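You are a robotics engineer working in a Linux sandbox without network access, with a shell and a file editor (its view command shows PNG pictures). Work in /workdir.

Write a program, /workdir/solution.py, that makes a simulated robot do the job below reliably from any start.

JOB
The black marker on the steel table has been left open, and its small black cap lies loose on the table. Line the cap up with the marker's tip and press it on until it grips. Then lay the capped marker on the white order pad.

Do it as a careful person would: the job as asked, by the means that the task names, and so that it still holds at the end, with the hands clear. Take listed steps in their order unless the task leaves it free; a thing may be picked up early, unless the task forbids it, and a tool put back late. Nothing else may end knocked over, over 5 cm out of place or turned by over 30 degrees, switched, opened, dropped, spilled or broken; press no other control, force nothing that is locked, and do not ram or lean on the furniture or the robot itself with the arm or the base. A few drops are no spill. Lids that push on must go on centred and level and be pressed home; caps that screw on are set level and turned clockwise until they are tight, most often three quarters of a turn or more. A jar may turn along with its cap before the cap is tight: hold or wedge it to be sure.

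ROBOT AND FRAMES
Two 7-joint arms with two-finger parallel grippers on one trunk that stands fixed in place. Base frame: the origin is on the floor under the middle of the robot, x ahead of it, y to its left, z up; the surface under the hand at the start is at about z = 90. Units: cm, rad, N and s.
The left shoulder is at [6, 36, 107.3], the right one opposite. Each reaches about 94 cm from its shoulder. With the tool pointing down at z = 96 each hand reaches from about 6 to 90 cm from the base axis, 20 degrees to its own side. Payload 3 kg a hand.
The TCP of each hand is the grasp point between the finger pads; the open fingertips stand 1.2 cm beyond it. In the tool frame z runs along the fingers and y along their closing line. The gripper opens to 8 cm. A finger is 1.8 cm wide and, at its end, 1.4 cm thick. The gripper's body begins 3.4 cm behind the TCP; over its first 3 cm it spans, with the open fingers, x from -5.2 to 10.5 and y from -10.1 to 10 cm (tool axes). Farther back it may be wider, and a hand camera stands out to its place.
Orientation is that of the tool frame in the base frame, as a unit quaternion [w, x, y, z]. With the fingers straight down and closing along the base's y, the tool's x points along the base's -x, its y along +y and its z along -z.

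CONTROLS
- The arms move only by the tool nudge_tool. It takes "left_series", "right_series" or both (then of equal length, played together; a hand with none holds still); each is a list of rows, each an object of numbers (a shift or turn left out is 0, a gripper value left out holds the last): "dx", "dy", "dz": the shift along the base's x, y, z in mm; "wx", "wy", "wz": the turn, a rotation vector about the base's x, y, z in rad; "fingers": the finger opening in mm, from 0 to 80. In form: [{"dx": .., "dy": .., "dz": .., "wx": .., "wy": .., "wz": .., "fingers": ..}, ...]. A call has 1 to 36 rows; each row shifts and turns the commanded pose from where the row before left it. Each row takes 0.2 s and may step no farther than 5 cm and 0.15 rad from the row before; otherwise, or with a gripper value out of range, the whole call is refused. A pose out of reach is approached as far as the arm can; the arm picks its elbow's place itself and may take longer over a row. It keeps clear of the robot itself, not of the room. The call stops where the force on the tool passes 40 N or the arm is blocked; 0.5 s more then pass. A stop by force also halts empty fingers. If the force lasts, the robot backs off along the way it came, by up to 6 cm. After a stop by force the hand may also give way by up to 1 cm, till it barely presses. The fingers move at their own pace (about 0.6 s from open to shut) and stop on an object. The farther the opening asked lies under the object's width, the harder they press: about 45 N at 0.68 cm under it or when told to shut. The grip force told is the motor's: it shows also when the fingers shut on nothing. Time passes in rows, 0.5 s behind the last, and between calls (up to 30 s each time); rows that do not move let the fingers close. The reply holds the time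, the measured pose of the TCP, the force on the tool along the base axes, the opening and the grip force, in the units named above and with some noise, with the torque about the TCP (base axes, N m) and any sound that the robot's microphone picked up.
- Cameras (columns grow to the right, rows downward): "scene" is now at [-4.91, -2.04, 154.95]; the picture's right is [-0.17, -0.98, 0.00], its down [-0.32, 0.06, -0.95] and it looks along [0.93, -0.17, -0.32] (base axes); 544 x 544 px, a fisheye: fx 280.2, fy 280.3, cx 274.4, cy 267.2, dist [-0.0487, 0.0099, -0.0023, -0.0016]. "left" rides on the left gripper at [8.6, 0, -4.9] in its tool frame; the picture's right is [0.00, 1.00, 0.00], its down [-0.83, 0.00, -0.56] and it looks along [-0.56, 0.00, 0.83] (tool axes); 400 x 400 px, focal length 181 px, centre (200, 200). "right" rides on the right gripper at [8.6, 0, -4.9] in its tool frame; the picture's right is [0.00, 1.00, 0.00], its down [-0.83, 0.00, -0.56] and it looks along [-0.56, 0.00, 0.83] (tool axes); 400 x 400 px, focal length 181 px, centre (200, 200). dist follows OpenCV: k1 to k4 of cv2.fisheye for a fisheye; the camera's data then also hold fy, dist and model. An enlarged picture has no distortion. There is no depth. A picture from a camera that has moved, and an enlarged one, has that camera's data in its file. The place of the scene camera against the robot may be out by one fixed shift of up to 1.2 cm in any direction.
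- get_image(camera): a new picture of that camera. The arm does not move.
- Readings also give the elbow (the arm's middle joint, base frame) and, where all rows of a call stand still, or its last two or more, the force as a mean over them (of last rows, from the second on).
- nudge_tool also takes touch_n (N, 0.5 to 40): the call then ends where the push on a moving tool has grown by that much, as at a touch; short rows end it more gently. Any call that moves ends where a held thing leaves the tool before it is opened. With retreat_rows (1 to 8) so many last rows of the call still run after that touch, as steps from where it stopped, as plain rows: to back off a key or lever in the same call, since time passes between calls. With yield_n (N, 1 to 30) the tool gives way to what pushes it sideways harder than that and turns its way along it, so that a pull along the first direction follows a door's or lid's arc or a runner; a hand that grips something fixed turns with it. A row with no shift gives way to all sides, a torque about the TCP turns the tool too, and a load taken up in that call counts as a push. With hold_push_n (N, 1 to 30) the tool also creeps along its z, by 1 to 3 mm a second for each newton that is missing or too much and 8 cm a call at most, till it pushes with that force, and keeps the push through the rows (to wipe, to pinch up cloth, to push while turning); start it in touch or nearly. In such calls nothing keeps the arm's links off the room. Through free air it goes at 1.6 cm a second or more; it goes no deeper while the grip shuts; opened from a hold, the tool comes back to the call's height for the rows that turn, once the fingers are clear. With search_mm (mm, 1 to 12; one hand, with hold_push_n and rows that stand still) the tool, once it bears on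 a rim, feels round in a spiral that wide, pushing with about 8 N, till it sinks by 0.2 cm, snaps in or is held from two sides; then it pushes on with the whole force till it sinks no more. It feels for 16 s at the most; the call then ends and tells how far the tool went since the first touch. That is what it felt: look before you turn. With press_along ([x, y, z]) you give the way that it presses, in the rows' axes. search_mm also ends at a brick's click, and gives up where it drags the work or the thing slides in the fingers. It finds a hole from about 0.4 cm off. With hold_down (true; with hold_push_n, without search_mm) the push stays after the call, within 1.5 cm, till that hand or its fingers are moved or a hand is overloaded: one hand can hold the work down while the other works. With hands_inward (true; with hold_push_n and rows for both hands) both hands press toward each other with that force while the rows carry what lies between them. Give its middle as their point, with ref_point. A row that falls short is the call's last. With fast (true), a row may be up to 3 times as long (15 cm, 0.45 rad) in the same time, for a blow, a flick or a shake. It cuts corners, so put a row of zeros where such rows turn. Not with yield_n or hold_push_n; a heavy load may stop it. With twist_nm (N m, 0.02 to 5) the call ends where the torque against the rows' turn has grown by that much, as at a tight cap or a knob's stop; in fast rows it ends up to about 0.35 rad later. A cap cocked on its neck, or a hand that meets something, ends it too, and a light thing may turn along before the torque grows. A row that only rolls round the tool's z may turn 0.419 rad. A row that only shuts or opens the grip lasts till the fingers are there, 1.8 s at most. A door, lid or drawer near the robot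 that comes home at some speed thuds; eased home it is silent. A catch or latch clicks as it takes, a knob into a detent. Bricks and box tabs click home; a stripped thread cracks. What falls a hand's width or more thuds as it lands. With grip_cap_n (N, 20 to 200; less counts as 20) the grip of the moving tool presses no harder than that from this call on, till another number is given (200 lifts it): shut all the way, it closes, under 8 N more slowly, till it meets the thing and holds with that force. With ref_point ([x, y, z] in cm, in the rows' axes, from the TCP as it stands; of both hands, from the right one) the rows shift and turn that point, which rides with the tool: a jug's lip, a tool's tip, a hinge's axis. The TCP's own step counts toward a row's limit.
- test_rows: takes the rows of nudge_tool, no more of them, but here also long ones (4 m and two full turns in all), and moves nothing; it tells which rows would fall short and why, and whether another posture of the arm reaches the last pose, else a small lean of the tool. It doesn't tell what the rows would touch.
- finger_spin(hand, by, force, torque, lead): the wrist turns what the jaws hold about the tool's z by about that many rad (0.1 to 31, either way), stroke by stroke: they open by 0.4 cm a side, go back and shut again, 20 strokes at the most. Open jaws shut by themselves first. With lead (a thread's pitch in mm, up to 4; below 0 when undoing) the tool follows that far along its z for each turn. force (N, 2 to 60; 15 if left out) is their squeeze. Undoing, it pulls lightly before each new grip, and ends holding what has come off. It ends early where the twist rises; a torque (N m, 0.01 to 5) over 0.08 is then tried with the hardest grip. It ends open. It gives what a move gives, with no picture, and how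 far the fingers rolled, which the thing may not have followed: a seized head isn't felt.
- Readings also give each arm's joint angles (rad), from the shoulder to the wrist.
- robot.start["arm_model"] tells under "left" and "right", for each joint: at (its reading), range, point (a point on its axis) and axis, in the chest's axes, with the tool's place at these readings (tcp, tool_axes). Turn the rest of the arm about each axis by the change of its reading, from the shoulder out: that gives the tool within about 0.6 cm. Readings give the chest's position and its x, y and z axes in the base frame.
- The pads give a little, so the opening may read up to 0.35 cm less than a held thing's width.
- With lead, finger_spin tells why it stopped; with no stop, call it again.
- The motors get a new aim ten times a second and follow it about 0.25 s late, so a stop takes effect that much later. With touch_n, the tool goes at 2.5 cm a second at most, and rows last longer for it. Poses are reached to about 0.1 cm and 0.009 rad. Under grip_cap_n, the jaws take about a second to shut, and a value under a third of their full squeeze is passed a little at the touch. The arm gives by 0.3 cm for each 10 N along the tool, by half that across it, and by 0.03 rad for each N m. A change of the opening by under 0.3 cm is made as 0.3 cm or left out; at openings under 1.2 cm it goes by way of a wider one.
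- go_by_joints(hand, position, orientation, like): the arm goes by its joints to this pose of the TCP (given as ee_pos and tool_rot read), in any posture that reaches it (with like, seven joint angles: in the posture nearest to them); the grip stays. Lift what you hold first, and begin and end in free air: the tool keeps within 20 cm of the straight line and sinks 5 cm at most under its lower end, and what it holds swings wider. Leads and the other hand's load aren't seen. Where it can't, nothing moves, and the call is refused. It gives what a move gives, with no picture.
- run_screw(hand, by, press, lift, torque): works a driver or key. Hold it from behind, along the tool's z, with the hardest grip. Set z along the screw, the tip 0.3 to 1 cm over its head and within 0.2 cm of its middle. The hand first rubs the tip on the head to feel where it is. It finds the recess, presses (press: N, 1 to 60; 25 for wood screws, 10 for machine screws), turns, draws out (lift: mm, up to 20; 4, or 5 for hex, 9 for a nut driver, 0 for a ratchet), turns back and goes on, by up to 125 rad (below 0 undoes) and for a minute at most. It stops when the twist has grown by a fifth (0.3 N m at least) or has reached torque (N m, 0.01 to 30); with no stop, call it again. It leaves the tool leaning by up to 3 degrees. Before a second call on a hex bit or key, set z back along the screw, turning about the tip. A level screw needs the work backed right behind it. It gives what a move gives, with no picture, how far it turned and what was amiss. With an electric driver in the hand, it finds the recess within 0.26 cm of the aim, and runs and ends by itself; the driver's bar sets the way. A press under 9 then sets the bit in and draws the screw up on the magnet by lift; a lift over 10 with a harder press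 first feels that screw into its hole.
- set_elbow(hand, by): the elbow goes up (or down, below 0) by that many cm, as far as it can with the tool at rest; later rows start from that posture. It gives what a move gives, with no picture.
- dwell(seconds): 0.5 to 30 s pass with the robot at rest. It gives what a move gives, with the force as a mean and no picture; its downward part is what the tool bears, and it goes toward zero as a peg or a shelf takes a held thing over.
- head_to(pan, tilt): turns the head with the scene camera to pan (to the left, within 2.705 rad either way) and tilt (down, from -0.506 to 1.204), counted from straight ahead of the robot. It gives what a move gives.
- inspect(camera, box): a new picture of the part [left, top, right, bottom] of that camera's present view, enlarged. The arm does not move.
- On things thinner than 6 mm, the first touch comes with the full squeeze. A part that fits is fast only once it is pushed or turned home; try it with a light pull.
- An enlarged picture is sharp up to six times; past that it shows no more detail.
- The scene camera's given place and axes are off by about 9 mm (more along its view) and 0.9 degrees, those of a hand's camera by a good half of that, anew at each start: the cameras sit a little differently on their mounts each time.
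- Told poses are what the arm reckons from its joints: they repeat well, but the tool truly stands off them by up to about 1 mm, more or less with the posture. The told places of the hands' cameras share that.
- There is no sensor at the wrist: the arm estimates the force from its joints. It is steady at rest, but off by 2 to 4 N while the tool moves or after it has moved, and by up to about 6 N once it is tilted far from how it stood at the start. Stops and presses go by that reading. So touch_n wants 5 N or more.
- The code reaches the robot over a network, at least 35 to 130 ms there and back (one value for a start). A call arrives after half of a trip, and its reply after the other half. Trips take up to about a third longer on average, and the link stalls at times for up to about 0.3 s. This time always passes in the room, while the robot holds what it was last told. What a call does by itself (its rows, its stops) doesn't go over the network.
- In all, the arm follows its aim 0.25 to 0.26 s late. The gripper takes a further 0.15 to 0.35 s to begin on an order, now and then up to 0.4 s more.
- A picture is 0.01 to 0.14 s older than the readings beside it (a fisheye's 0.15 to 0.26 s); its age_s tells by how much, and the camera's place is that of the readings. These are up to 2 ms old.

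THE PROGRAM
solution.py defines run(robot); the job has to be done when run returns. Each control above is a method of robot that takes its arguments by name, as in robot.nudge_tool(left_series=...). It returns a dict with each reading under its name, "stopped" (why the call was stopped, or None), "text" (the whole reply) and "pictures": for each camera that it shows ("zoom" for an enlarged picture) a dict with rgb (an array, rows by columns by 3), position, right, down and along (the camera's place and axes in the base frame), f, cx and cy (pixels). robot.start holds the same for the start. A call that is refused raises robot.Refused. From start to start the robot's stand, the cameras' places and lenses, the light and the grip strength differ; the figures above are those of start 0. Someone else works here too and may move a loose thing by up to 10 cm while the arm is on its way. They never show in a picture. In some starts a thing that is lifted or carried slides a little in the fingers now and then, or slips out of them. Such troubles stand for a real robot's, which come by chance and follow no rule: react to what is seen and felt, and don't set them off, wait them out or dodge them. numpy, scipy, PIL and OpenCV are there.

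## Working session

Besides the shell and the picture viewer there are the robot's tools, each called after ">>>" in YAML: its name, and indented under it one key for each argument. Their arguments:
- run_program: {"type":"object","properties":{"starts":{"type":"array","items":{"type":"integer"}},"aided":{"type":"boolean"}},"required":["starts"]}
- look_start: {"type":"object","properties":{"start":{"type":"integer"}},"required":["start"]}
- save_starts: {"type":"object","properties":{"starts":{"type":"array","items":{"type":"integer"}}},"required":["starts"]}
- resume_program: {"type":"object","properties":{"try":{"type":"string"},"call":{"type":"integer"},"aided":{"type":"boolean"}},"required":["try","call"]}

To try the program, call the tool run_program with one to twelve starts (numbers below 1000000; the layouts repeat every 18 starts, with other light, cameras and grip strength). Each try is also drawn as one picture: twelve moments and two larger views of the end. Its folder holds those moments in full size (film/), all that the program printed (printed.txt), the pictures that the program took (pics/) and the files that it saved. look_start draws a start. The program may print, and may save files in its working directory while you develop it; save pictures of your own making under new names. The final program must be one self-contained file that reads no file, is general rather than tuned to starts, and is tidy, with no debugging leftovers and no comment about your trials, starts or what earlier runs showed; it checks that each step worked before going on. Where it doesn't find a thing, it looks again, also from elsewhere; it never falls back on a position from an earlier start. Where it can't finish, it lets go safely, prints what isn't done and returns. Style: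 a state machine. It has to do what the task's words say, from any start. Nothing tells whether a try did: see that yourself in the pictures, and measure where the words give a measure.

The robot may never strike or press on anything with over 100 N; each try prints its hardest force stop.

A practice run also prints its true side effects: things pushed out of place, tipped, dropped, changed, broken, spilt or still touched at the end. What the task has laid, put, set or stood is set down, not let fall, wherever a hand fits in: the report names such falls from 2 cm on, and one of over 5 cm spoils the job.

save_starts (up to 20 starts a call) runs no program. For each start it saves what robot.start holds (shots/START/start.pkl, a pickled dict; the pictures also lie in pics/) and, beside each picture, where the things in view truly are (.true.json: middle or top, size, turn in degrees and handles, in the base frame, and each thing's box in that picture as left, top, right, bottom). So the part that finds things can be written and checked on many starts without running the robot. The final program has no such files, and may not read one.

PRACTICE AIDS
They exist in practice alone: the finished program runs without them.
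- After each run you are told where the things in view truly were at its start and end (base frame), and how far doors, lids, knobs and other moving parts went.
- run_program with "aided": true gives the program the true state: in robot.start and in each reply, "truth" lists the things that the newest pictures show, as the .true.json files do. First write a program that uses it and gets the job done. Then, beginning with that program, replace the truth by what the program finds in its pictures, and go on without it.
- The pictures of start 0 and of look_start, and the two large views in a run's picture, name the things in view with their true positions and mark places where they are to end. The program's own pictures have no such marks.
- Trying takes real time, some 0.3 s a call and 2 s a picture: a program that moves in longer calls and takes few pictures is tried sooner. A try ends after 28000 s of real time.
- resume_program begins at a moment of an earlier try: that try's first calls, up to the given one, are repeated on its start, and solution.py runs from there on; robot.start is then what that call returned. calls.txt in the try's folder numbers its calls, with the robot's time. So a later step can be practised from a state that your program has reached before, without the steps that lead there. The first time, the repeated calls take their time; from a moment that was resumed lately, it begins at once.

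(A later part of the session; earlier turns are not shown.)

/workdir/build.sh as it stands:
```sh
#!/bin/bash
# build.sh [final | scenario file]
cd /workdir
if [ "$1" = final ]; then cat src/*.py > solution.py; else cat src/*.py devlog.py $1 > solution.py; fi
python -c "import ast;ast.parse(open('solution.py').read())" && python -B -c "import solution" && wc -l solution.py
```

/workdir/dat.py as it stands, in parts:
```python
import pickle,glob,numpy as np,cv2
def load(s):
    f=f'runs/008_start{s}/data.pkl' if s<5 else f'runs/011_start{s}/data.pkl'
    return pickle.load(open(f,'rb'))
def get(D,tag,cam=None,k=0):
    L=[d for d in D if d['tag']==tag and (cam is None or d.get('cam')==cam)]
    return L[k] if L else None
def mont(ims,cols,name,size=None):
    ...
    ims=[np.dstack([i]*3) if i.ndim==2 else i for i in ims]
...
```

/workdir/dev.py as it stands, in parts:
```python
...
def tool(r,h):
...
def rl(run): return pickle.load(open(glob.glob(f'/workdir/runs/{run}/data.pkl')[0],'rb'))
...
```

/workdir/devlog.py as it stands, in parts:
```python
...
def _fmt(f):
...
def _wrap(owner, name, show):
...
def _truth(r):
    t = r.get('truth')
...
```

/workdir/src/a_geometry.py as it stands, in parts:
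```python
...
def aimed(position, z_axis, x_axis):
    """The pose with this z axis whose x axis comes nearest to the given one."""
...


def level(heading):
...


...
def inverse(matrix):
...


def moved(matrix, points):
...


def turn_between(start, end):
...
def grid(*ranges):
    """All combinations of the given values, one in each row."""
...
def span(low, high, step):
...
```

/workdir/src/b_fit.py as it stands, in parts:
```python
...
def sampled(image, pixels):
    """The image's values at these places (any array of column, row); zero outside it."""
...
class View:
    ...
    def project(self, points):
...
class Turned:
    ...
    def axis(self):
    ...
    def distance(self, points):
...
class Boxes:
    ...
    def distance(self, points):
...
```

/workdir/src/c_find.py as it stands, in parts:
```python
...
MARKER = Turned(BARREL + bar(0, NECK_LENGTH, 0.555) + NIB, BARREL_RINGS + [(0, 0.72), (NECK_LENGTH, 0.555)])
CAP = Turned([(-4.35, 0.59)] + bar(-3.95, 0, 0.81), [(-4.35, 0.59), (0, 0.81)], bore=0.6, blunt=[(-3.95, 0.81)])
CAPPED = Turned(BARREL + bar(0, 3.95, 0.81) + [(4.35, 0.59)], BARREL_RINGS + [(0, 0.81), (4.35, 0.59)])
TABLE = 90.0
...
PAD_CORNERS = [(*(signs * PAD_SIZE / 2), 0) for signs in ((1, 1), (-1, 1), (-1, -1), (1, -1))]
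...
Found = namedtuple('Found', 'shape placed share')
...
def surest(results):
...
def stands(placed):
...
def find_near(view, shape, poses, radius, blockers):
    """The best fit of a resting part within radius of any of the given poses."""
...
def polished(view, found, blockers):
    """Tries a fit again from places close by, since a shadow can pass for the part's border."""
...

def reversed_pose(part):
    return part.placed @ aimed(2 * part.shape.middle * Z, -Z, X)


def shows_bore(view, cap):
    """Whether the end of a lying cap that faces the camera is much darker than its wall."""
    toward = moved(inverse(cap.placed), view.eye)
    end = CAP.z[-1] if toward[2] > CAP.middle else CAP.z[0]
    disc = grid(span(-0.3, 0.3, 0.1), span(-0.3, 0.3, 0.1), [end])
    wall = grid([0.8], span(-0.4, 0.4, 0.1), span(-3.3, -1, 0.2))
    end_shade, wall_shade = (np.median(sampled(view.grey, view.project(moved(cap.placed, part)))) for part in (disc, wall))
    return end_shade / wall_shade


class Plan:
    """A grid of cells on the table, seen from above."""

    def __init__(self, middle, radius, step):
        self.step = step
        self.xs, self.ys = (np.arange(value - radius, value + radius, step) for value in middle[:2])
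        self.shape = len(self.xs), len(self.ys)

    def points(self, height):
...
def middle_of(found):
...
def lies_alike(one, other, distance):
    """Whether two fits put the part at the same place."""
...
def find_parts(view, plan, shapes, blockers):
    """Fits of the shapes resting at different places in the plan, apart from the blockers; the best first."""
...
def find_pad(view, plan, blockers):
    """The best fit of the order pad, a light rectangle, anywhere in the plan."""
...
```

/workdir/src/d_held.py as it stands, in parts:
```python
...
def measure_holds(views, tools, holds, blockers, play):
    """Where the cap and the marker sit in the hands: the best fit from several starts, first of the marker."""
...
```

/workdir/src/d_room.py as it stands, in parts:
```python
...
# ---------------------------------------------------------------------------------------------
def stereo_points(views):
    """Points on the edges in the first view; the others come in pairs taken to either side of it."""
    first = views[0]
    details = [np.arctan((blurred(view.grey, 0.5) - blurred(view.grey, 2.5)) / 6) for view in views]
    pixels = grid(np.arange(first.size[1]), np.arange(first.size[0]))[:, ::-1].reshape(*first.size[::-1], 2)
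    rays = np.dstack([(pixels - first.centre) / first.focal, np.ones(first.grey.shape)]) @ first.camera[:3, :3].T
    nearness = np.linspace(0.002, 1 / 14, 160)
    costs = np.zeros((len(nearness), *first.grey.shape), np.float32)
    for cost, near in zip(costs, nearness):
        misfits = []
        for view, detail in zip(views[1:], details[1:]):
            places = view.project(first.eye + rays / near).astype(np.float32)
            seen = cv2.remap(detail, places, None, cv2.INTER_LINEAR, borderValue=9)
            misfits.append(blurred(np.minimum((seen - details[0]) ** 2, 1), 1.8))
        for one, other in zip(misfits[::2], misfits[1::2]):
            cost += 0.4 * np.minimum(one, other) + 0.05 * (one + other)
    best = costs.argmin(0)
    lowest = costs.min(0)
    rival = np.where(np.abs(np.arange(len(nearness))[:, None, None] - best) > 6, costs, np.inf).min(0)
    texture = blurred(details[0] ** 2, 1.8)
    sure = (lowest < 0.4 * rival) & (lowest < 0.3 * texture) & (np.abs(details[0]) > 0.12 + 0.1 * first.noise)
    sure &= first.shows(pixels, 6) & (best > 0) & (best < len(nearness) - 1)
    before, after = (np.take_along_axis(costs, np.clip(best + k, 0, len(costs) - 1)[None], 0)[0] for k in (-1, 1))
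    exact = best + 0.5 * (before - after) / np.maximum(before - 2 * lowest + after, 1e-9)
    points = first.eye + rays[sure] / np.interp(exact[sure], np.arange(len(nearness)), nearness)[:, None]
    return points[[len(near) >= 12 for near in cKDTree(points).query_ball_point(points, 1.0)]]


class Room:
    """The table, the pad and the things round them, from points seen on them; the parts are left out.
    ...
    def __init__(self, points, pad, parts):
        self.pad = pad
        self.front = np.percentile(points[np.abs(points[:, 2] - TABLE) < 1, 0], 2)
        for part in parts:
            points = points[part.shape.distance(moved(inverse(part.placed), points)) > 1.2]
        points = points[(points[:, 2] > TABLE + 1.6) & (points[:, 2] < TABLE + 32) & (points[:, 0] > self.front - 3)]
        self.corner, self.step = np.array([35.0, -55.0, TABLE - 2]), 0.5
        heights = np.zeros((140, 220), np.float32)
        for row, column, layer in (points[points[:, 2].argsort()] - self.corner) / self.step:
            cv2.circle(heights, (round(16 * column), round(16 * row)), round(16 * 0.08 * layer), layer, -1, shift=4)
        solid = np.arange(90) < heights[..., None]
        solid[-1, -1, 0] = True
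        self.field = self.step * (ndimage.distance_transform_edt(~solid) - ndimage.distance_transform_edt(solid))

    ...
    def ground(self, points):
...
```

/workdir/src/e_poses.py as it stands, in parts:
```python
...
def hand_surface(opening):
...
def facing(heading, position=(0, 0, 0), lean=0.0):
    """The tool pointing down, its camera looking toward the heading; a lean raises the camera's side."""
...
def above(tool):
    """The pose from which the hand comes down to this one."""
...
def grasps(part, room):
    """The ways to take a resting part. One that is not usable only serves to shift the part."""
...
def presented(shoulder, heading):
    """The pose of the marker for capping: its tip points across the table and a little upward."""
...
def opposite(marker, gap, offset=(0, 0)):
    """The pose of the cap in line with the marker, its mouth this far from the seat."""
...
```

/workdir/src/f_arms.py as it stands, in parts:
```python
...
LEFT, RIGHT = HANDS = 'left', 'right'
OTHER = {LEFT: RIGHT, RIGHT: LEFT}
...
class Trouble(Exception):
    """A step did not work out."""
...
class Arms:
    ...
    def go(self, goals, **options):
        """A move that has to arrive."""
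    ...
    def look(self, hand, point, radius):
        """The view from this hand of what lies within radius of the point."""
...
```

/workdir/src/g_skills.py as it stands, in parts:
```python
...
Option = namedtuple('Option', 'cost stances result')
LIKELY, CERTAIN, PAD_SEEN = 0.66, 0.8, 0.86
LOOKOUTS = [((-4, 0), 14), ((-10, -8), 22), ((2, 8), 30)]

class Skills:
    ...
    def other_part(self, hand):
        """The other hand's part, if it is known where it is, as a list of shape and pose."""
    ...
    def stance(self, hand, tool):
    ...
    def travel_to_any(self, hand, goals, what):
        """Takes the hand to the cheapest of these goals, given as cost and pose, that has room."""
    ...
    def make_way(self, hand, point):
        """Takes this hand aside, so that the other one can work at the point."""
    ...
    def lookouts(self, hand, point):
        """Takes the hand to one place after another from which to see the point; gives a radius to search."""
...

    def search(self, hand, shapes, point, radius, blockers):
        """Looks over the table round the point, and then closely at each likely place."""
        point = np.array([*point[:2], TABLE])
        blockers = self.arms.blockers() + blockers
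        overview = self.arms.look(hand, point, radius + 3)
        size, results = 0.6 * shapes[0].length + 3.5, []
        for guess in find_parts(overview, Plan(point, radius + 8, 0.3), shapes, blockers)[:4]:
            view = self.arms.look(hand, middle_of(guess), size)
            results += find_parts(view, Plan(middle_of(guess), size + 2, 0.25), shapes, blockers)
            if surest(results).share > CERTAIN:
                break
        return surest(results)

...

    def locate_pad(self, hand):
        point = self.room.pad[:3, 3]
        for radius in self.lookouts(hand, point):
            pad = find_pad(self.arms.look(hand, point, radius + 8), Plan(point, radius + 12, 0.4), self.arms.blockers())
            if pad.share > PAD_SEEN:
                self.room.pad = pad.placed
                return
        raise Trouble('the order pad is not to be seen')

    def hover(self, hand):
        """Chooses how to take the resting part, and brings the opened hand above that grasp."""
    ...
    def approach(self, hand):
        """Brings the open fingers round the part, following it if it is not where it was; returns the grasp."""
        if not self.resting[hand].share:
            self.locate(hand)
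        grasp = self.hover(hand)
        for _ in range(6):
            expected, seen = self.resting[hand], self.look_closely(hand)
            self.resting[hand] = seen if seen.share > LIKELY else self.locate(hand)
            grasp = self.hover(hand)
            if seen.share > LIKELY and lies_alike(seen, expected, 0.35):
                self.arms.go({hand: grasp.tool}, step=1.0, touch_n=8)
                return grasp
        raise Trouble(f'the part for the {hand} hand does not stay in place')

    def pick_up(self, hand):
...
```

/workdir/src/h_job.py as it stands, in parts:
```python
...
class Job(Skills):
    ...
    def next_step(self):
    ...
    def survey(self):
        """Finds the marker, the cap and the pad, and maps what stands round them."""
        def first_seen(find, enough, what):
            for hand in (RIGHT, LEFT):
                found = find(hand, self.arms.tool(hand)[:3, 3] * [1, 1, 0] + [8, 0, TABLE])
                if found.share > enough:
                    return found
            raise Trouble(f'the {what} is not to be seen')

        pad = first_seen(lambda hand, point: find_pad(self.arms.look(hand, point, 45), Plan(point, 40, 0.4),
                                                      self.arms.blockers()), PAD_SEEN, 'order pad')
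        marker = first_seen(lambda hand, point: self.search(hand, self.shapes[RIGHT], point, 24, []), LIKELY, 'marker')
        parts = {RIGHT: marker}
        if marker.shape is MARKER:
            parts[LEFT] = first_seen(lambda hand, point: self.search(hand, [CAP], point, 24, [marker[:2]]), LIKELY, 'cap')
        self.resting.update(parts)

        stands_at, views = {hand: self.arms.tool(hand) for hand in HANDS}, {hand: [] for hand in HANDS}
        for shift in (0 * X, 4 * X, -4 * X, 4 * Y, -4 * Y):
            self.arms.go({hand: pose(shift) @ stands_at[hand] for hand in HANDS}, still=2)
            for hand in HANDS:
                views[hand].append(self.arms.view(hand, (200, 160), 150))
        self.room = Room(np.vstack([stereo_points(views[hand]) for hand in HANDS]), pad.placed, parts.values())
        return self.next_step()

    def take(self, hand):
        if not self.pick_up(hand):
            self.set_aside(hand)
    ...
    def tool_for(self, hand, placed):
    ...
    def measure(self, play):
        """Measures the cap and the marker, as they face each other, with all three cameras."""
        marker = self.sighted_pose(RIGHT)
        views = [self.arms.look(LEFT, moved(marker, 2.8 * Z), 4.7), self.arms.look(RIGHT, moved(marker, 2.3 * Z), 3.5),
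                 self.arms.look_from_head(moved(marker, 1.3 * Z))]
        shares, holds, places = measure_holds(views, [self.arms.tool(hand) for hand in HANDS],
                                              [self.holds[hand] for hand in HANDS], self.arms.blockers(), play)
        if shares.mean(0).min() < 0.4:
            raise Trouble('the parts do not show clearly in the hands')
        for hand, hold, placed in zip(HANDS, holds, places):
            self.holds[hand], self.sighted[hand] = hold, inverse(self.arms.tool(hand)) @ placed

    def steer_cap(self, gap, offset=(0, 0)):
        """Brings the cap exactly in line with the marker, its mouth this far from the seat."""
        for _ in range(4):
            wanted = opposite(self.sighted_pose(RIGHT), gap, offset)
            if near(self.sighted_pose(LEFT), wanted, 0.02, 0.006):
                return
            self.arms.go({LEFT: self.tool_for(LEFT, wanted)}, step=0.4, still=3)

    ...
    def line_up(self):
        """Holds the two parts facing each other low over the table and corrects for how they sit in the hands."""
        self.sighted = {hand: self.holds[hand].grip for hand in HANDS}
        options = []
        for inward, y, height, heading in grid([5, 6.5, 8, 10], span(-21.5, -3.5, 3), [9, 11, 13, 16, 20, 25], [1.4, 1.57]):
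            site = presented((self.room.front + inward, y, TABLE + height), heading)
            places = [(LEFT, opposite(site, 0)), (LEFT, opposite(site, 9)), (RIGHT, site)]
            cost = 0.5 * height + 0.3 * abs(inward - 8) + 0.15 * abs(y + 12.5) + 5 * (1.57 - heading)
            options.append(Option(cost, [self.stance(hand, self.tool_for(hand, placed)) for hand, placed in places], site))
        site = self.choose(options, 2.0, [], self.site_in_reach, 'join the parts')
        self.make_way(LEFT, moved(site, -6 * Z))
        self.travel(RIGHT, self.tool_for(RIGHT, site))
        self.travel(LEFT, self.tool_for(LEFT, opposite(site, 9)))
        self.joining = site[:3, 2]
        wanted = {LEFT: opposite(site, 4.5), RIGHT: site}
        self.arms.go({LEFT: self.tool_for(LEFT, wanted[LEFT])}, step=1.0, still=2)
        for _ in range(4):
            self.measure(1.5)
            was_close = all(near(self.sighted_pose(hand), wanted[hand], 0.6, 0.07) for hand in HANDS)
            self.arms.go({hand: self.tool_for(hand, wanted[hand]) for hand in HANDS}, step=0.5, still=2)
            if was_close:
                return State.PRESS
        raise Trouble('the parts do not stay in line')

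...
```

View /tmp/a.png

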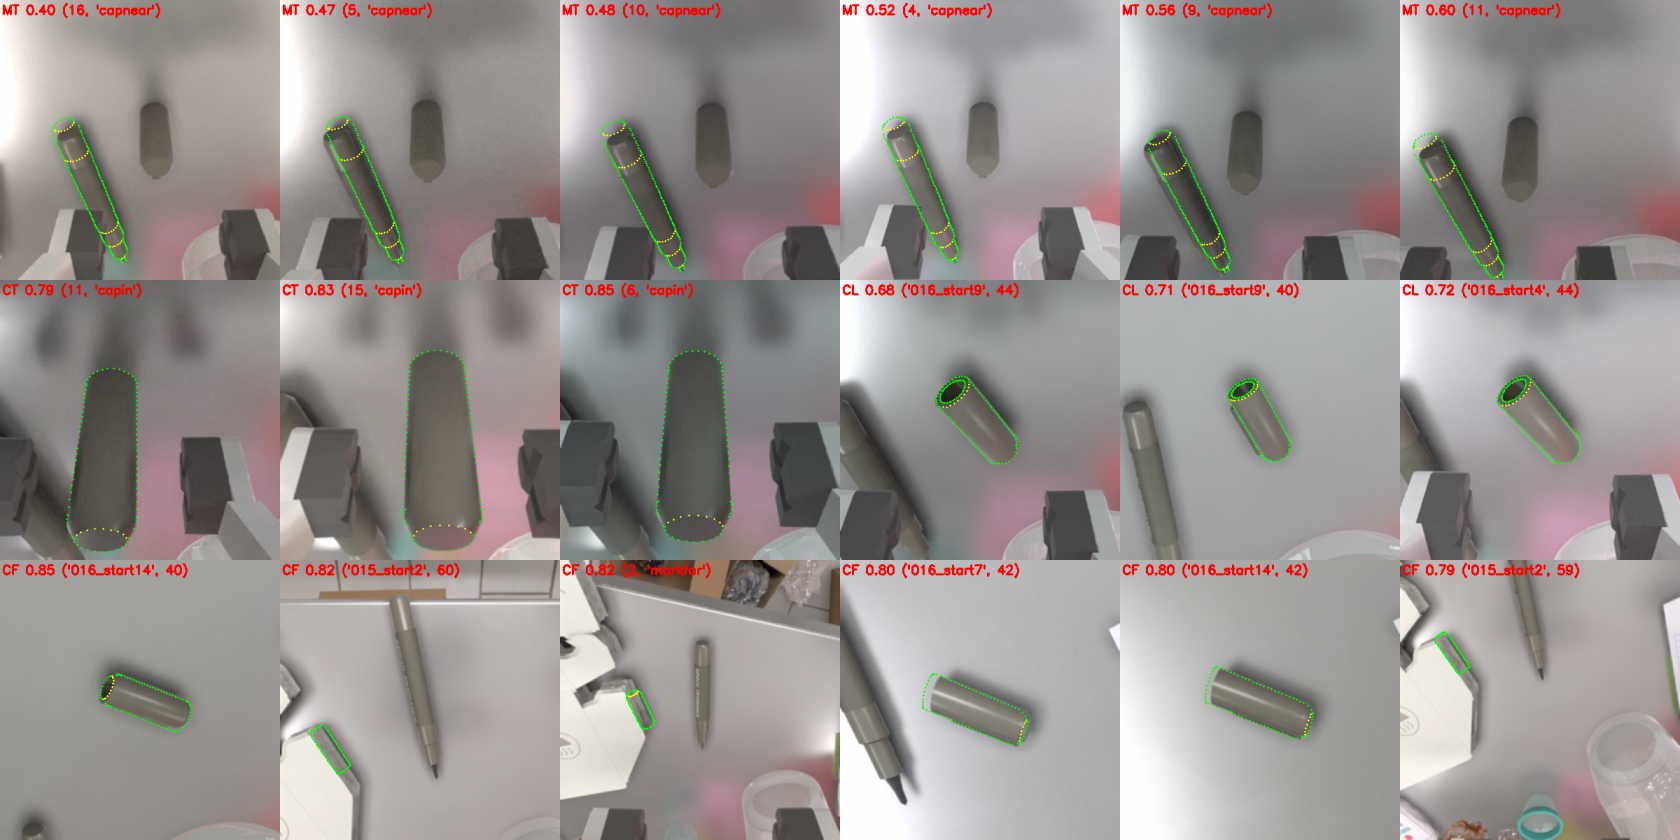

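```bash
cd /workdir && cat > t_room.py <<'EOF'
from dev import *
import sys
L=rl(sys.argv[1]); r=[d for d in L if 'room' in d][0]
room=Room(r['room'].astype(float),r['pad'],[Found(s,p,1) for s,p in zip((MARKER,CAP),r['parts'])])
H=(room.field<0).sum(2)*.5-2
im=cv2.applyColorMap(np.clip(H*10,0,255).astype('uint8'),cv2.COLORMAP_JET); k=6
im=cv2.resize(im,None,fx=k,fy=k,interpolation=cv2.INTER_NEAREST)
def px(p): return (int((p[1]+55)*2*k),int((p[0]-35)*2*k))
for c0,c1 in zip(PAD_CORNERS,PAD_CORNERS[1:]+PAD_CORNERS[:1]): cv2.line(im,px(moved(r['pad'],c0)),px(moved(r['pad'],c1)),(255,255,255))
a=moved(r['parts'][0],MARKER.axis()); cv2.line(im,px(a[0]),px(a[-1]),(255,255,255),3)
for x in range(40,105,10): cv2.putText(im,str(x),px((x,-54)),0,.5,(255,255,255))
for y in range(-50,55,10): cv2.putText(im,str(y),px((37,y)),0,.5,(255,255,255))
cv2.imwrite('/tmp/a.png',im)
def worst(tool,op):
    P=hand_surface(op); W=moved(tool,P); d=room.distance(W); g=np.where(P[:,2]>-1,5,1)*(W[:,2]-room.ground(W)); k=d.argmin()
    return f'room {d[k]:.1f} at tool {P[k]} world {W[k]} ground {g.min():.1f}'
mk=Found(MARKER,r['parts'][0],1)
for g in sorted(grasps(mk,room),key=lambda g:g.cost):
    if g.usable and g.opening==4: print(round(g.cost,1),g.tool[:3,3],np.degrees(turn_between(facing(0),g.tool)).round(),worst(g.tool,g.opening),'|',worst(above(g.tool),g.opening)[:9])
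for h in (-14,0,10,24):
    t=facing(np.radians(h),r['pad'][:3,3]+[-2,-.3,1.4]); print(h,worst(t,2.8))
EOF
python t_room.py 015_start2
```

```text
0.2 [68.59 -9.75 91.4 ] [ 0.  0. 12.] room -0.6 at tool [ 0.9  -2.    0.05] world [ 68.14 -11.89  91.35] ground 1.5 | room 3.8 
0.9 [67.81 -9.92 91.4 ] [ 0.  0. 12.] room -0.9 at tool [ 0.9 -2.   1.1] world [ 67.35 -12.06  90.3 ] ground 1.5 | room 3.8 
1.1 [68.59 -9.75 91.53] [  1. -10.  12.] room -0.6 at tool [ 0.9  -2.    0.05] world [ 68.16 -11.89  91.33] ground 1.5 | room 4.0 
1.5 [ 67.03 -10.09  91.4 ] [ 0.  0. 12.] room -1.0 at tool [ 0.  -2.   1.1] world [ 67.45 -12.04  90.3 ] ground 1.5 | room 4.0 
1.7 [67.81 -9.92 91.53] [  1. -10.  12.] room -1.0 at tool [ 0.9 -2.   1.1] world [ 67.55 -12.02  90.3 ] ground 1.5 | room 4.1 
2.3 [ 67.03 -10.09  91.53] [  1. -10.  12.] room -0.9 at tool [ 0.  -2.   1.1] world [ 67.63 -12.    90.45] ground 1.5 | room 4.2 
-14 room 1.5 at tool [ -7.   -7.5 -14.5] world [ 69.12   2.4  106.77] ground 2.1
0 room 0.0 at tool [ -7.   -7.5 -13.5] world [ 71.14   3.87 105.77] ground 2.1
10 room -1.2 at tool [ -7.   -7.5 -11.5] world [ 72.33   5.2  103.77] ground 2.1
24 room 0.3 at tool [ -5.75  -7.5  -11.5 ] world [ 72.44   6.86 103.77] ground 2.1
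```

View /tmp/a.png

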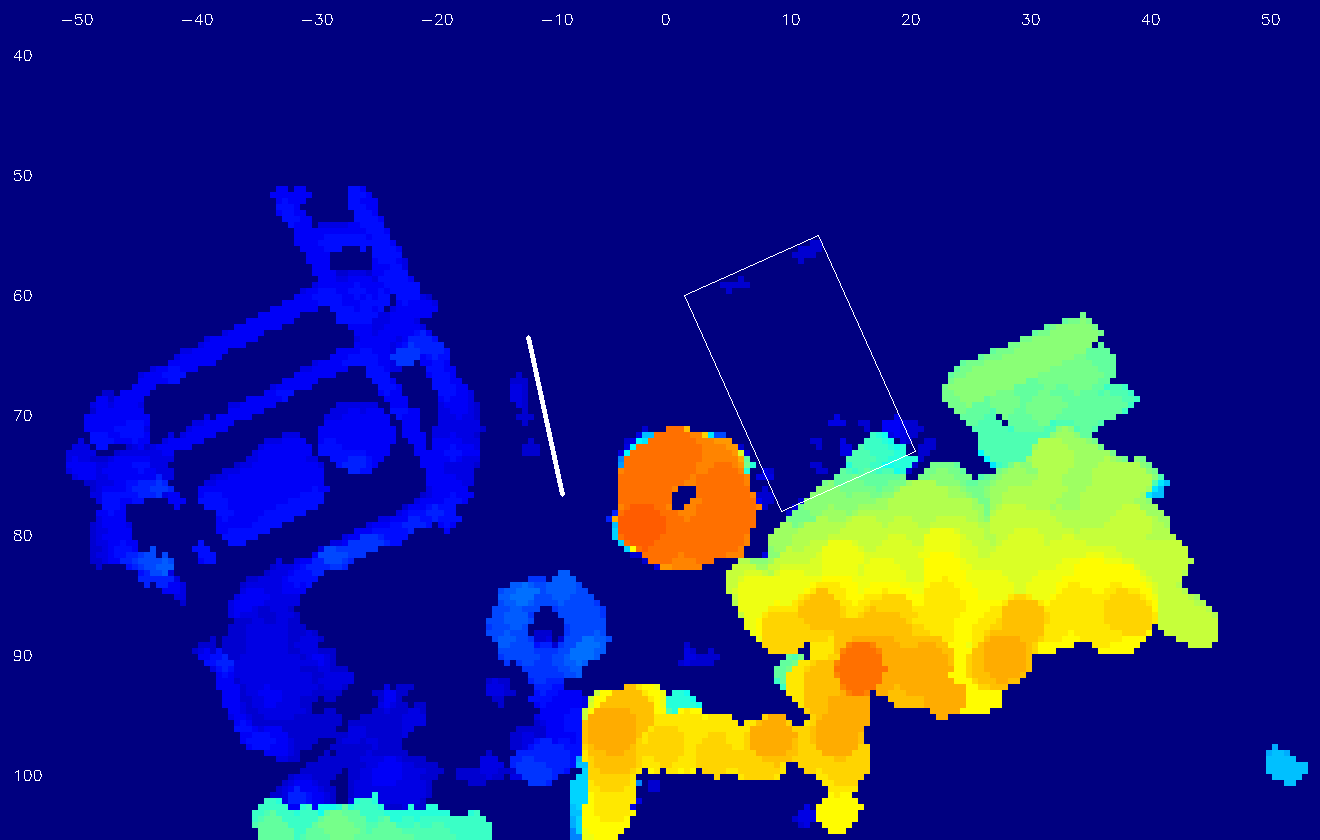

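```bash
cd /workdir && cat > t_ghost.py <<'EOF'
from dev import *
import sys
for run in sys.argv[1:]:
    L=rl(run); r=[d for d in L if 'room' in d][0]; P=r['room'].astype(float)
    for s,p in zip((MARKER,CAP),r['parts']): P=P[s.distance(moved(inverse(p),P))>1.2]
    o=r['pad'][:3,3]-[65.8,6.8,0]; o[2]=0; Q=P-o
    free=(Q[:,0]>54)&(Q[:,0]<70)&(Q[:,1]>-20)&(Q[:,1]<12)
    bl=(Q[:,0]>54)&(Q[:,0]<80)&(Q[:,1]<-21.5)&(Q[:,1]>-30)
    b=np.arange(91,95.1,.25)
    print(run,'free',np.histogram(P[free,2],b)[0],(P[free,2]>95).sum());print('   blanks',np.histogram(P[bl,2],b)[0])
EOF
python t_ghost.py 015_start2 015_start3 014_start2 013_start2 2>&1 | tail -12
```

```text
015_start2 free [534 145  46  18   4   2   0   0   0   0   0   0   0   0   0   0] 0
   blanks [ 61  74  99 213 453 736 901 582 251 102  32  32   7   3   0   0]
015_start3 free [957 595 366  54  33  33  40  64  85  56  51  73  75  13   4   0] 0
   blanks [ 58  89  72 143 341 652 674 525 381 279 115  17   5   0   0   0]
Traceback (most recent call last):
  File "/workdir/t_ghost.py", line 4, in <module>
    L=rl(run); r=[d for d in L if 'room' in d][0]; P=r['room'].astype(float)
                 ~~~~~~~~~~~~~~~~~~~~~~~~~~~~~^^^
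IndexError: list index out of range
```

```bash
cd /workdir && python - <<'EOF'
import re
def sub(path, old, new):
    s=open(path).read(); assert s.count(old)==1,(path,old,s.count(old)); open(path,'w').write(s.replace(old,new))
# room
sub('src/d_room.py','''def stereo_points(views):''','''def without_strays(points):
    return points[cKDTree(points).query_ball_point(points, 1.0, return_length=True) >= 12]


def stereo_points(views):''')
sub('src/d_room.py','''    points = first.eye + rays[sure] / np.interp(exact[sure], np.arange(len(nearness)), nearness)[:, None]
    return points[[len(near) >= 12 for near in cKDTree(points).query_ball_point(points, 1.0)]]''',
'''    return without_strays(first.eye + rays[sure] / np.interp(exact[sure], np.arange(len(nearness)), nearness)[:, None])''')
sub('src/d_room.py','''        points = points[(points[:, 2] > TABLE + 1.6) & (points[:, 2] < TABLE + 32) & (points[:, 0] > self.front - 3)]
''','''        x, _, z = points.T
        points = without_strays(points[(z > TABLE + 2) & (z < TABLE + 32) & (x > self.front - 3)])
''')
# find
s=open('src/c_find.py').read()
a=s.index('def reversed_pose'); b=s.index('class Plan')
s=s[:a]+'''def reversed_pose(part):
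    return part.placed @ aimed(2 * part.shape.middle * Z, -Z, X)


def end_shade(view, cap):
    """How light the end of a lying cap that faces the camera is, against its wall."""
    end = CAP.z[-1] if moved(inverse(cap.placed), view.eye)[2] > CAP.middle else CAP.z[0]
    disc = grid(span(-0.3, 0.3, 0.1), span(-0.3, 0.3, 0.1), [end])
    wall = grid([0.8], span(-0.4, 0.4, 0.1), span(-3.3, -1, 0.2))
    shades = [np.median(sampled(view.grey, view.project(moved(cap.placed, points)))) for points in (disc, wall)]
    return shades[0] / max(shades[1], 1.0)


'''+s[b:]
open('src/c_find.py','w').write(s)
# skills
s=open('src/g_skills.py').read()
s=s.replace("LIKELY, CERTAIN, PAD_SEEN = 0.66, 0.8, 0.86\n","POSSIBLE, LIKELY, PAD_SEEN = 0.55, 0.66, 0.86\nCERTAIN = {MARKER: 0.77, CAPPED: 0.72, CAP: 0.87, None: PAD_SEEN}\n")
a=s.index('    def search('); b=s.index('    def locate_pad')
s=s[:a]+'''    def may_rest(self, found):
        """Rules out a cap that would lie within something else: the edges of other things can pass for one."""
        return found.shape is not CAP or self.room is None or self.room.distance(middle_of(found)[None])[0] > 1.0

    def search(self, hand, shapes, point, radius, blockers):
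        """Looks over the table round the point, and then closely at each likely place."""
        def parts_round(place, reach, step):
            view = self.arms.look(hand, place, reach)
            return list(filter(self.may_rest, find_parts(view, Plan(place, 1.25 * reach, step), shapes, blockers)))

        blockers, best = self.arms.blockers() + blockers, surest([])
        for guess in parts_round(np.array([*point[:2], TABLE]), radius + 3, 0.3)[:6 if CAP in shapes else 3]:
            best = surest([best] + parts_round(middle_of(guess), 0.6 * shapes[0].length + 3.5, 0.25))
            if best.share > CERTAIN[best.shape]:
                break
        return best

    def locate(self, hand):
        """Finds this hand's part anew, beginning where it was last known to be."""
        self.resting[hand] = self.resting[hand]._replace(share=0.0)
        point = middle_of(self.resting[hand])
        for radius in self.lookouts(hand, point):
            found = self.search(hand, self.shapes[hand], point, radius, self.other_part(hand))
            if found.share > LIKELY:
                self.resting[hand] = self.oriented(hand, found)
                return self.resting[hand]
        raise Trouble(f'the part for the {hand} hand is not to be seen')

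    def oriented(self, hand, part):
        """A lying cap is looked at from either end: the darker one is its mouth. Other parts need no such look."""
        if part.shape is not CAP or stands(part.placed):
            return part
        middle, shades = middle_of(part), []
        self.make_way(OTHER[hand], middle)
        for side in (1, -1):
            outward, goals = side * part.placed[:3, 2], []
            for height, heading in grid([14, 19, 25, 31], span(-2, 2, 0.25)):
                eye = (facing(heading) @ self.arms.mounts[hand])[:3, 3]
                if outward @ level(heading) < 0.1:
                    goals.append((0.3 * height + 2 * abs(heading), facing(heading, middle + height * (Z + 0.65 * outward) - eye)))
            self.travel_to_any(hand, goals, 'look at the end of the cap')
            view = self.arms.look(hand, middle, 4.5)
            shades.append(end_shade(view, self.fit_again(hand, view, part, [part.placed, reversed_pose(part)])))
        return part if shades[0] < shades[1] else part._replace(placed=reversed_pose(part))

    def fit_again(self, hand, view, part, starts):
        blockers = self.arms.blockers() + self.other_part(hand)
        return polished(view, surest([find_near(view, part.shape, [start], 1.5, blockers) for start in starts]), blockers)

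    def look_closely(self, hand):
        """Fits the resting part again, at or near the place where it is thought to be."""
        part = self.resting[hand]
        view = self.arms.look(hand, middle_of(part), 0.5 * part.shape.length + 3)
        return self.fit_again(hand, view, part, [part.placed] + [reversed_pose(part)] * (part.shape is not CAP))

'''+s[b:]
old=s[s.index('        for _ in range(6):\n            expected, seen'):s.index("        raise Trouble(f'the part for the {hand} hand does not stay in place')")]
s=s.replace(old,'''        for _ in range(6):
            expected, seen = self.resting[hand], self.look_closely(hand)
            borne_out = seen.share > (POSSIBLE if lies_alike(seen, expected, 0.8) else LIKELY)
            self.resting[hand] = seen if borne_out else self.locate(hand)
            grasp = self.hover(hand)
            if borne_out and lies_alike(seen, expected, 0.35):
                self.arms.go({hand: grasp.tool}, step=1.0, touch_n=8)
                return grasp
''')
open('src/g_skills.py','w').write(s)
# job
s=open('src/h_job.py').read()
a=s.index('        def first_seen'); b=s.index('        stands_at, views')
s=s[:a]+'''        def best_seen(find, what):
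            best = surest([])
            for hand in (RIGHT, LEFT):
                if best.share <= CERTAIN[best.shape]:
                    best = surest([best, find(hand, self.arms.tool(hand)[:3, 3] * [1, 1, 0] + [8, 0, TABLE])])
            if best.share <= (LIKELY if best.shape else PAD_SEEN):
                raise Trouble(f'the {what} is not to be seen')
            return best

        pad = best_seen(lambda hand, point: find_pad(self.arms.look(hand, point, 45), Plan(point, 40, 0.4),
                                                     self.arms.blockers()), 'order pad')
        parts = {RIGHT: best_seen(lambda hand, point: self.search(hand, self.shapes[RIGHT], point, 24, []), 'marker')}
        if parts[RIGHT].shape is MARKER:
            parts[LEFT] = best_seen(lambda hand, point: self.search(hand, [CAP], point, 24, [parts[RIGHT][:2]]), 'cap')

'''+s[b:]
s=s.replace('''pad.placed, parts.values())
        return self.next_step()''','''pad.placed, parts.values())
        self.resting = parts
        if LEFT in parts and not stands(parts[LEFT].placed):
            self.locate(LEFT)
        return self.next_step()''')
s=s.replace("shares, holds, places = measure_holds(","shares, holds, places, _ = measure_holds(").replace("shares.mean(0).min() < 0.4","shares.mean(0).min() < POSSIBLE")
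s=s.replace("self.arms.go({LEFT: self.tool_for(LEFT, wanted)}, step=0.4, still=3)","self.arms.go({LEFT: self.tool_for(LEFT, wanted)}, step=0.4, still=3, touch_n=10)")
old=s[s.index("        for inward, y, height, heading in grid([5, 6.5"):s.index("            options.append(Option(cost, [self.stance(hand, self.tool_for")]
s=s.replace(old,'''        for inward, y, height, heading in grid([5, 6.5, 8, 10], span(-22, 4, 2), [9, 11, 13, 16, 20, 25], [1.4, 1.57]):
            site = presented((self.room.front + inward, y, TABLE + height), heading)
            places = [(LEFT, opposite(site, 0)), (LEFT, opposite(site, 9)), (RIGHT, site)]
            free_below = self.room.distance(moved(site, CAPPED.axis()) * [1, 1, 0] + TABLE * Z).min()
            cost = 0.5 * height + 0.3 * abs(inward - 8) + 0.1 * abs(y + 10) + 5 * (1.57 - heading) + 0.4 * max(0, 3 - free_below)
''')
open('src/h_job.py','w').write(s)
EOF
cat >> devlog.py <<'EOF'
_wrap(None, 'end_shade', lambda r, v, c: f'{r:.2f} {_fmt(c)}')
_wrap(Skills, 'oriented', lambda r, s, h, p: _fmt(r) + _truth(s.arms.reading))
EOF
cat > lg.sh <<'EOF'
#!/bin/bash
# lg.sh run [pattern] : short log
for d in /workdir/runs/$1; do echo "== $(basename $d)"; grep -v '^$' $d/printed.txt | grep -E "${2:-.}" | grep -vE "${3:-REACH}" | sed -e 's/ ([0-9.]*s)$//' -e 's/  */ /g' -e 's/: the force on the tool.*heard/ touch heard/' | cut -c1-${W:-190}; done
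EOF
chmod +x lg.sh; ./build.sh
```

```text
1610 solution.py
```

>>> run_program:
  starts: [3,14]
  aided: true

```text
start 3: the program ran to its end; ended at 209 s after 166 calls; force stops 0; side effects: none; picture: runs/017_start3/film.png
truly, at the start (base frame, cm): marker middle [69.3, -14.5, 90.7], turned -78.0 degrees; order pad middle [65.8, 6.8, 90.7], turned -66.0 degrees; back wall panel middle [65.4, -39.8, 92.5], turned to -0.1 degrees (shut 83.0, open 0.0); stiff spare blank middle [63.6, -41.1, 92.2], turned -62.0 degrees; stiff spare blank middle [63.6, -40.8, 92.0], turned -61.0 degrees; stiff spare blank middle [63.4, -40.9, 91.9], turned -62.0 degrees; corner tab middle [59.9, -29.0, 92.3], turned to -0.0 degrees (shut 89.0, open 0.0); corner tab middle [59.8, -28.5, 92.5], turned to 0.0 degrees (shut 89.0, open 0.0); blue-backed box blank middle [57.3, -44.0, 92.5], turned -63.0 degrees; corner tab middle [60.3, -28.8, 92.4], turned to -0.0 degrees (shut 89.0, open 0.0); corner tab middle [59.6, -28.9, 92.3], turned to 0.0 degrees (shut 89.0, open 0.0); corner tab middle [60.0, -28.5, 92.5], turned to -0.0 degrees (shut 89.0, open 0.0); side wall panel middle [52.1, -33.1, 92.4], turned to -0.0 degrees (shut 80.0, open 0.0); side wall panel middle [51.8, -32.8, 92.5], turned to -0.0 degrees (shut 80.0, open 0.0); side wall panel middle [51.6, -32.9, 92.5], turned to -0.0 degrees (shut 80.0, open 0.0); side wall panel middle [51.7, -33.2, 92.3], turned to -0.0 degrees (shut 80.0, open 0.0)
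truly, at the end (base frame, cm): marker middle [63.7, 6.3, 91.5], turned -95.0 degrees; order pad middle [65.9, 6.8, 90.7], turned -66.0 degrees; corner tab middle [43.3, -37.0, 92.5], turned to 0.0 degrees (shut 89.0, open 0.0); corner tab middle [43.5, -36.7, 92.5], turned to 0.0 degrees (shut 89.0, open 0.0); side wall panel middle [51.6, -32.9, 92.5], turned to -0.0 degrees (shut 80.0, open 0.0); side wall panel middle [51.8, -32.8, 92.5], turned to -0.0 degrees (shut 80.0, open 0.0); corner tab middle [43.2, -37.5, 92.3], turned to 0.0 degrees (shut 89.0, open 0.0); side wall panel middle [51.5, -33.4, 92.3], turned to 0.0 degrees (shut 80.0, open 0.0); box lid middle [62.9, 28.2, 96.1], turned to 98.4 degrees (shut 98.0, open 0.0); corner tab middle [59.8, -28.5, 92.5], turned to 0.0 degrees (shut 89.0, open 0.0); front wall panel middle [49.1, -48.1, 92.5], turned to 0.0 degrees (shut 83.0, open 0.0); blue-backed box blank middle [57.3, -44.0, 92.5], turned -63.0 degrees; fried-chicken box middle [65.8, 29.4, 95.9], turned -67.0 degrees; front wall panel middle [49.0, -48.5, 92.3], turned to 0.0 degrees (shut 83.0, open 0.0); stiff spare blank middle [63.4, -40.9, 91.9], turned -62.0 degrees; stiff spare blank middle [63.6, -40.8, 92.0], turned -61.0 degrees
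truly, parts that move: back wall panel turns from 83 (shut) to 0 (open) degrees: -0.1 at the start, -0.1 to -0.1 on the way, -0.1 at the end; corner tab turns from 89 (shut) to 0 (open) degrees: -0 at the start, -0 to -0 on the way, -0 at the end; corner tab turns from 89 (shut) to 0 (open) degrees: 0 at the start, 0 to 0 on the way, 0 at the end; corner tab turns from 89 (shut) to 0 (open) degrees: -0 at the start, -0 to -0 on the way, -0 at the end; corner tab turns from 89 (shut) to 0 (open) degrees: 0 at the start, 0 to 0 on the way, 0 at the end; corner tab turns from 89 (shut) to 0 (open) degrees: -0 at the start, -0 to -0 on the way, -0 at the end; side wall panel turns from 80 (shut) to 0 (open) degrees: -0 at the start, -0 to -0 on the way, -0 at the end; side wall panel turns from 80 (shut) to 0 (open) degrees: -0 at the start, -0 to -0 on the way, -0 at the end

start 14: the program ran to its end; ended at 187 s after 159 calls; force stops 0; side effects: none; picture: runs/017_start14/film.png
truly, at the start (base frame, cm): marker middle [69.3, -9.5, 90.7], turned -78.0 degrees; order pad middle [65.8, 11.8, 90.7], turned -66.0 degrees; box lid middle [62.9, 33.2, 96.1], turned to 98.4 degrees (shut 98.0, open 0.0); corner tab middle [59.8, -23.5, 92.5], turned to 0.0 degrees (shut 89.0, open 0.0); corner tab middle [60.0, -23.4, 92.5], turned to -0.0 degrees (shut 89.0, open 0.0); lid side flap middle [67.8, -19.8, 92.5], turned to -0.0 degrees (shut 101.0, open 0.0); side wall panel middle [51.8, -27.8, 92.5], turned to -0.0 degrees (shut 80.0, open 0.0); side wall panel middle [51.6, -27.9, 92.5], turned to -0.0 degrees (shut 80.0, open 0.0); bottle cap middle [75.9, 1.7, 108.5], turned -70.0 degrees; side wall panel middle [51.5, -28.4, 92.3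], turned to 0.0 degrees (shut 80.0, open 0.0); fried-chicken box middle [65.8, 34.4, 95.9], turned -67.0 degrees; marker cap middle [62.1, -6.0, 92.1], turned -90.0 degrees; back wall panel middle [65.4, -34.8, 92.5], turned to -0.1 degrees (shut 83.0, open 0.0); stiff spare blank middle [63.6, -36.1, 92.2], turned -62.0 degrees; stiff spare blank middle [63.6, -35.8, 92.0], turned -61.0 degrees; stiff spare blank middle [63.4, -35.8, 91.9], turned -62.0 degrees
truly, at the end (base frame, cm): marker middle [64.2, 11.2, 91.5], turned -96.0 degrees; order pad middle [65.9, 11.8, 90.7], turned -66.0 degrees; corner tab middle [43.3, -32.0, 92.5], turned to 0.0 degrees (shut 89.0, open 0.0); corner tab middle [43.5, -31.7, 92.5], turned to 0.0 degrees (shut 89.0, open 0.0); corner tab middle [43.2, -32.5, 92.3], turned to 0.0 degrees (shut 89.0, open 0.0); side wall panel middle [51.6, -27.9, 92.5], turned to -0.0 degrees (shut 80.0, open 0.0); side wall panel middle [51.8, -27.8, 92.5], turned to -0.0 degrees (shut 80.0, open 0.0); box lid middle [62.9, 33.2, 96.1], turned to 98.4 degrees (shut 98.0, open 0.0); front wall panel middle [49.1, -43.1, 92.5], turned to 0.0 degrees (shut 83.0, open 0.0); front wall panel middle [49.0, -43.4, 92.3], turned to 0.0 degrees (shut 83.0, open 0.0); blue-backed box blank middle [57.3, -39.0, 92.5], turned -63.0 degrees; fried-chicken box middle [65.8, 34.4, 95.9], turned -67.0 degrees; corner tab middle [59.8, -23.5, 92.5], turned to 0.0 degrees (shut 89.0, open 0.0); stiff spare blank middle [63.6, -36.1, 92.2], turned -62.0 degrees; stiff spare blank middle [63.4, -35.8, 91.9], turned -62.0 degrees; stiff spare blank middle [63.6, -35.8, 92.0], turned -61.0 degrees
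truly, parts that move: box lid turns from 98 (shut) to 0 (open) degrees: 98.4 at the start, 98.4 to 98.4 on the way, 98.4 at the end; corner tab turns from 89 (shut) to 0 (open) degrees: 0 at the start, 0 to 0 on the way, 0 at the end; corner tab turns from 89 (shut) to 0 (open) degrees: -0 at the start, -0 to -0 on the way, -0 at the end; lid side flap turns from 101 (shut) to 0 (open) degrees: -0 at the start, -0 to -0 on the way, -0 at the end; side wall panel turns from 80 (shut) to 0 (open) degrees: -0 at the start, -0 to -0 on the way, -0 at the end; side wall panel turns from 80 (shut) to 0 (open) degrees: -0 at the start, -0 to -0 on the way, -0 at the end; side wall panel turns from 80 (shut) to 0 (open) degrees: 0 at the start, 0 to 0 on the way, 0 at the end; back wall panel turns from 83 (shut) to 0 (open) degrees: -0.1 at the start, -0.1 to -0.1 on the way, -0.1 at the end
```

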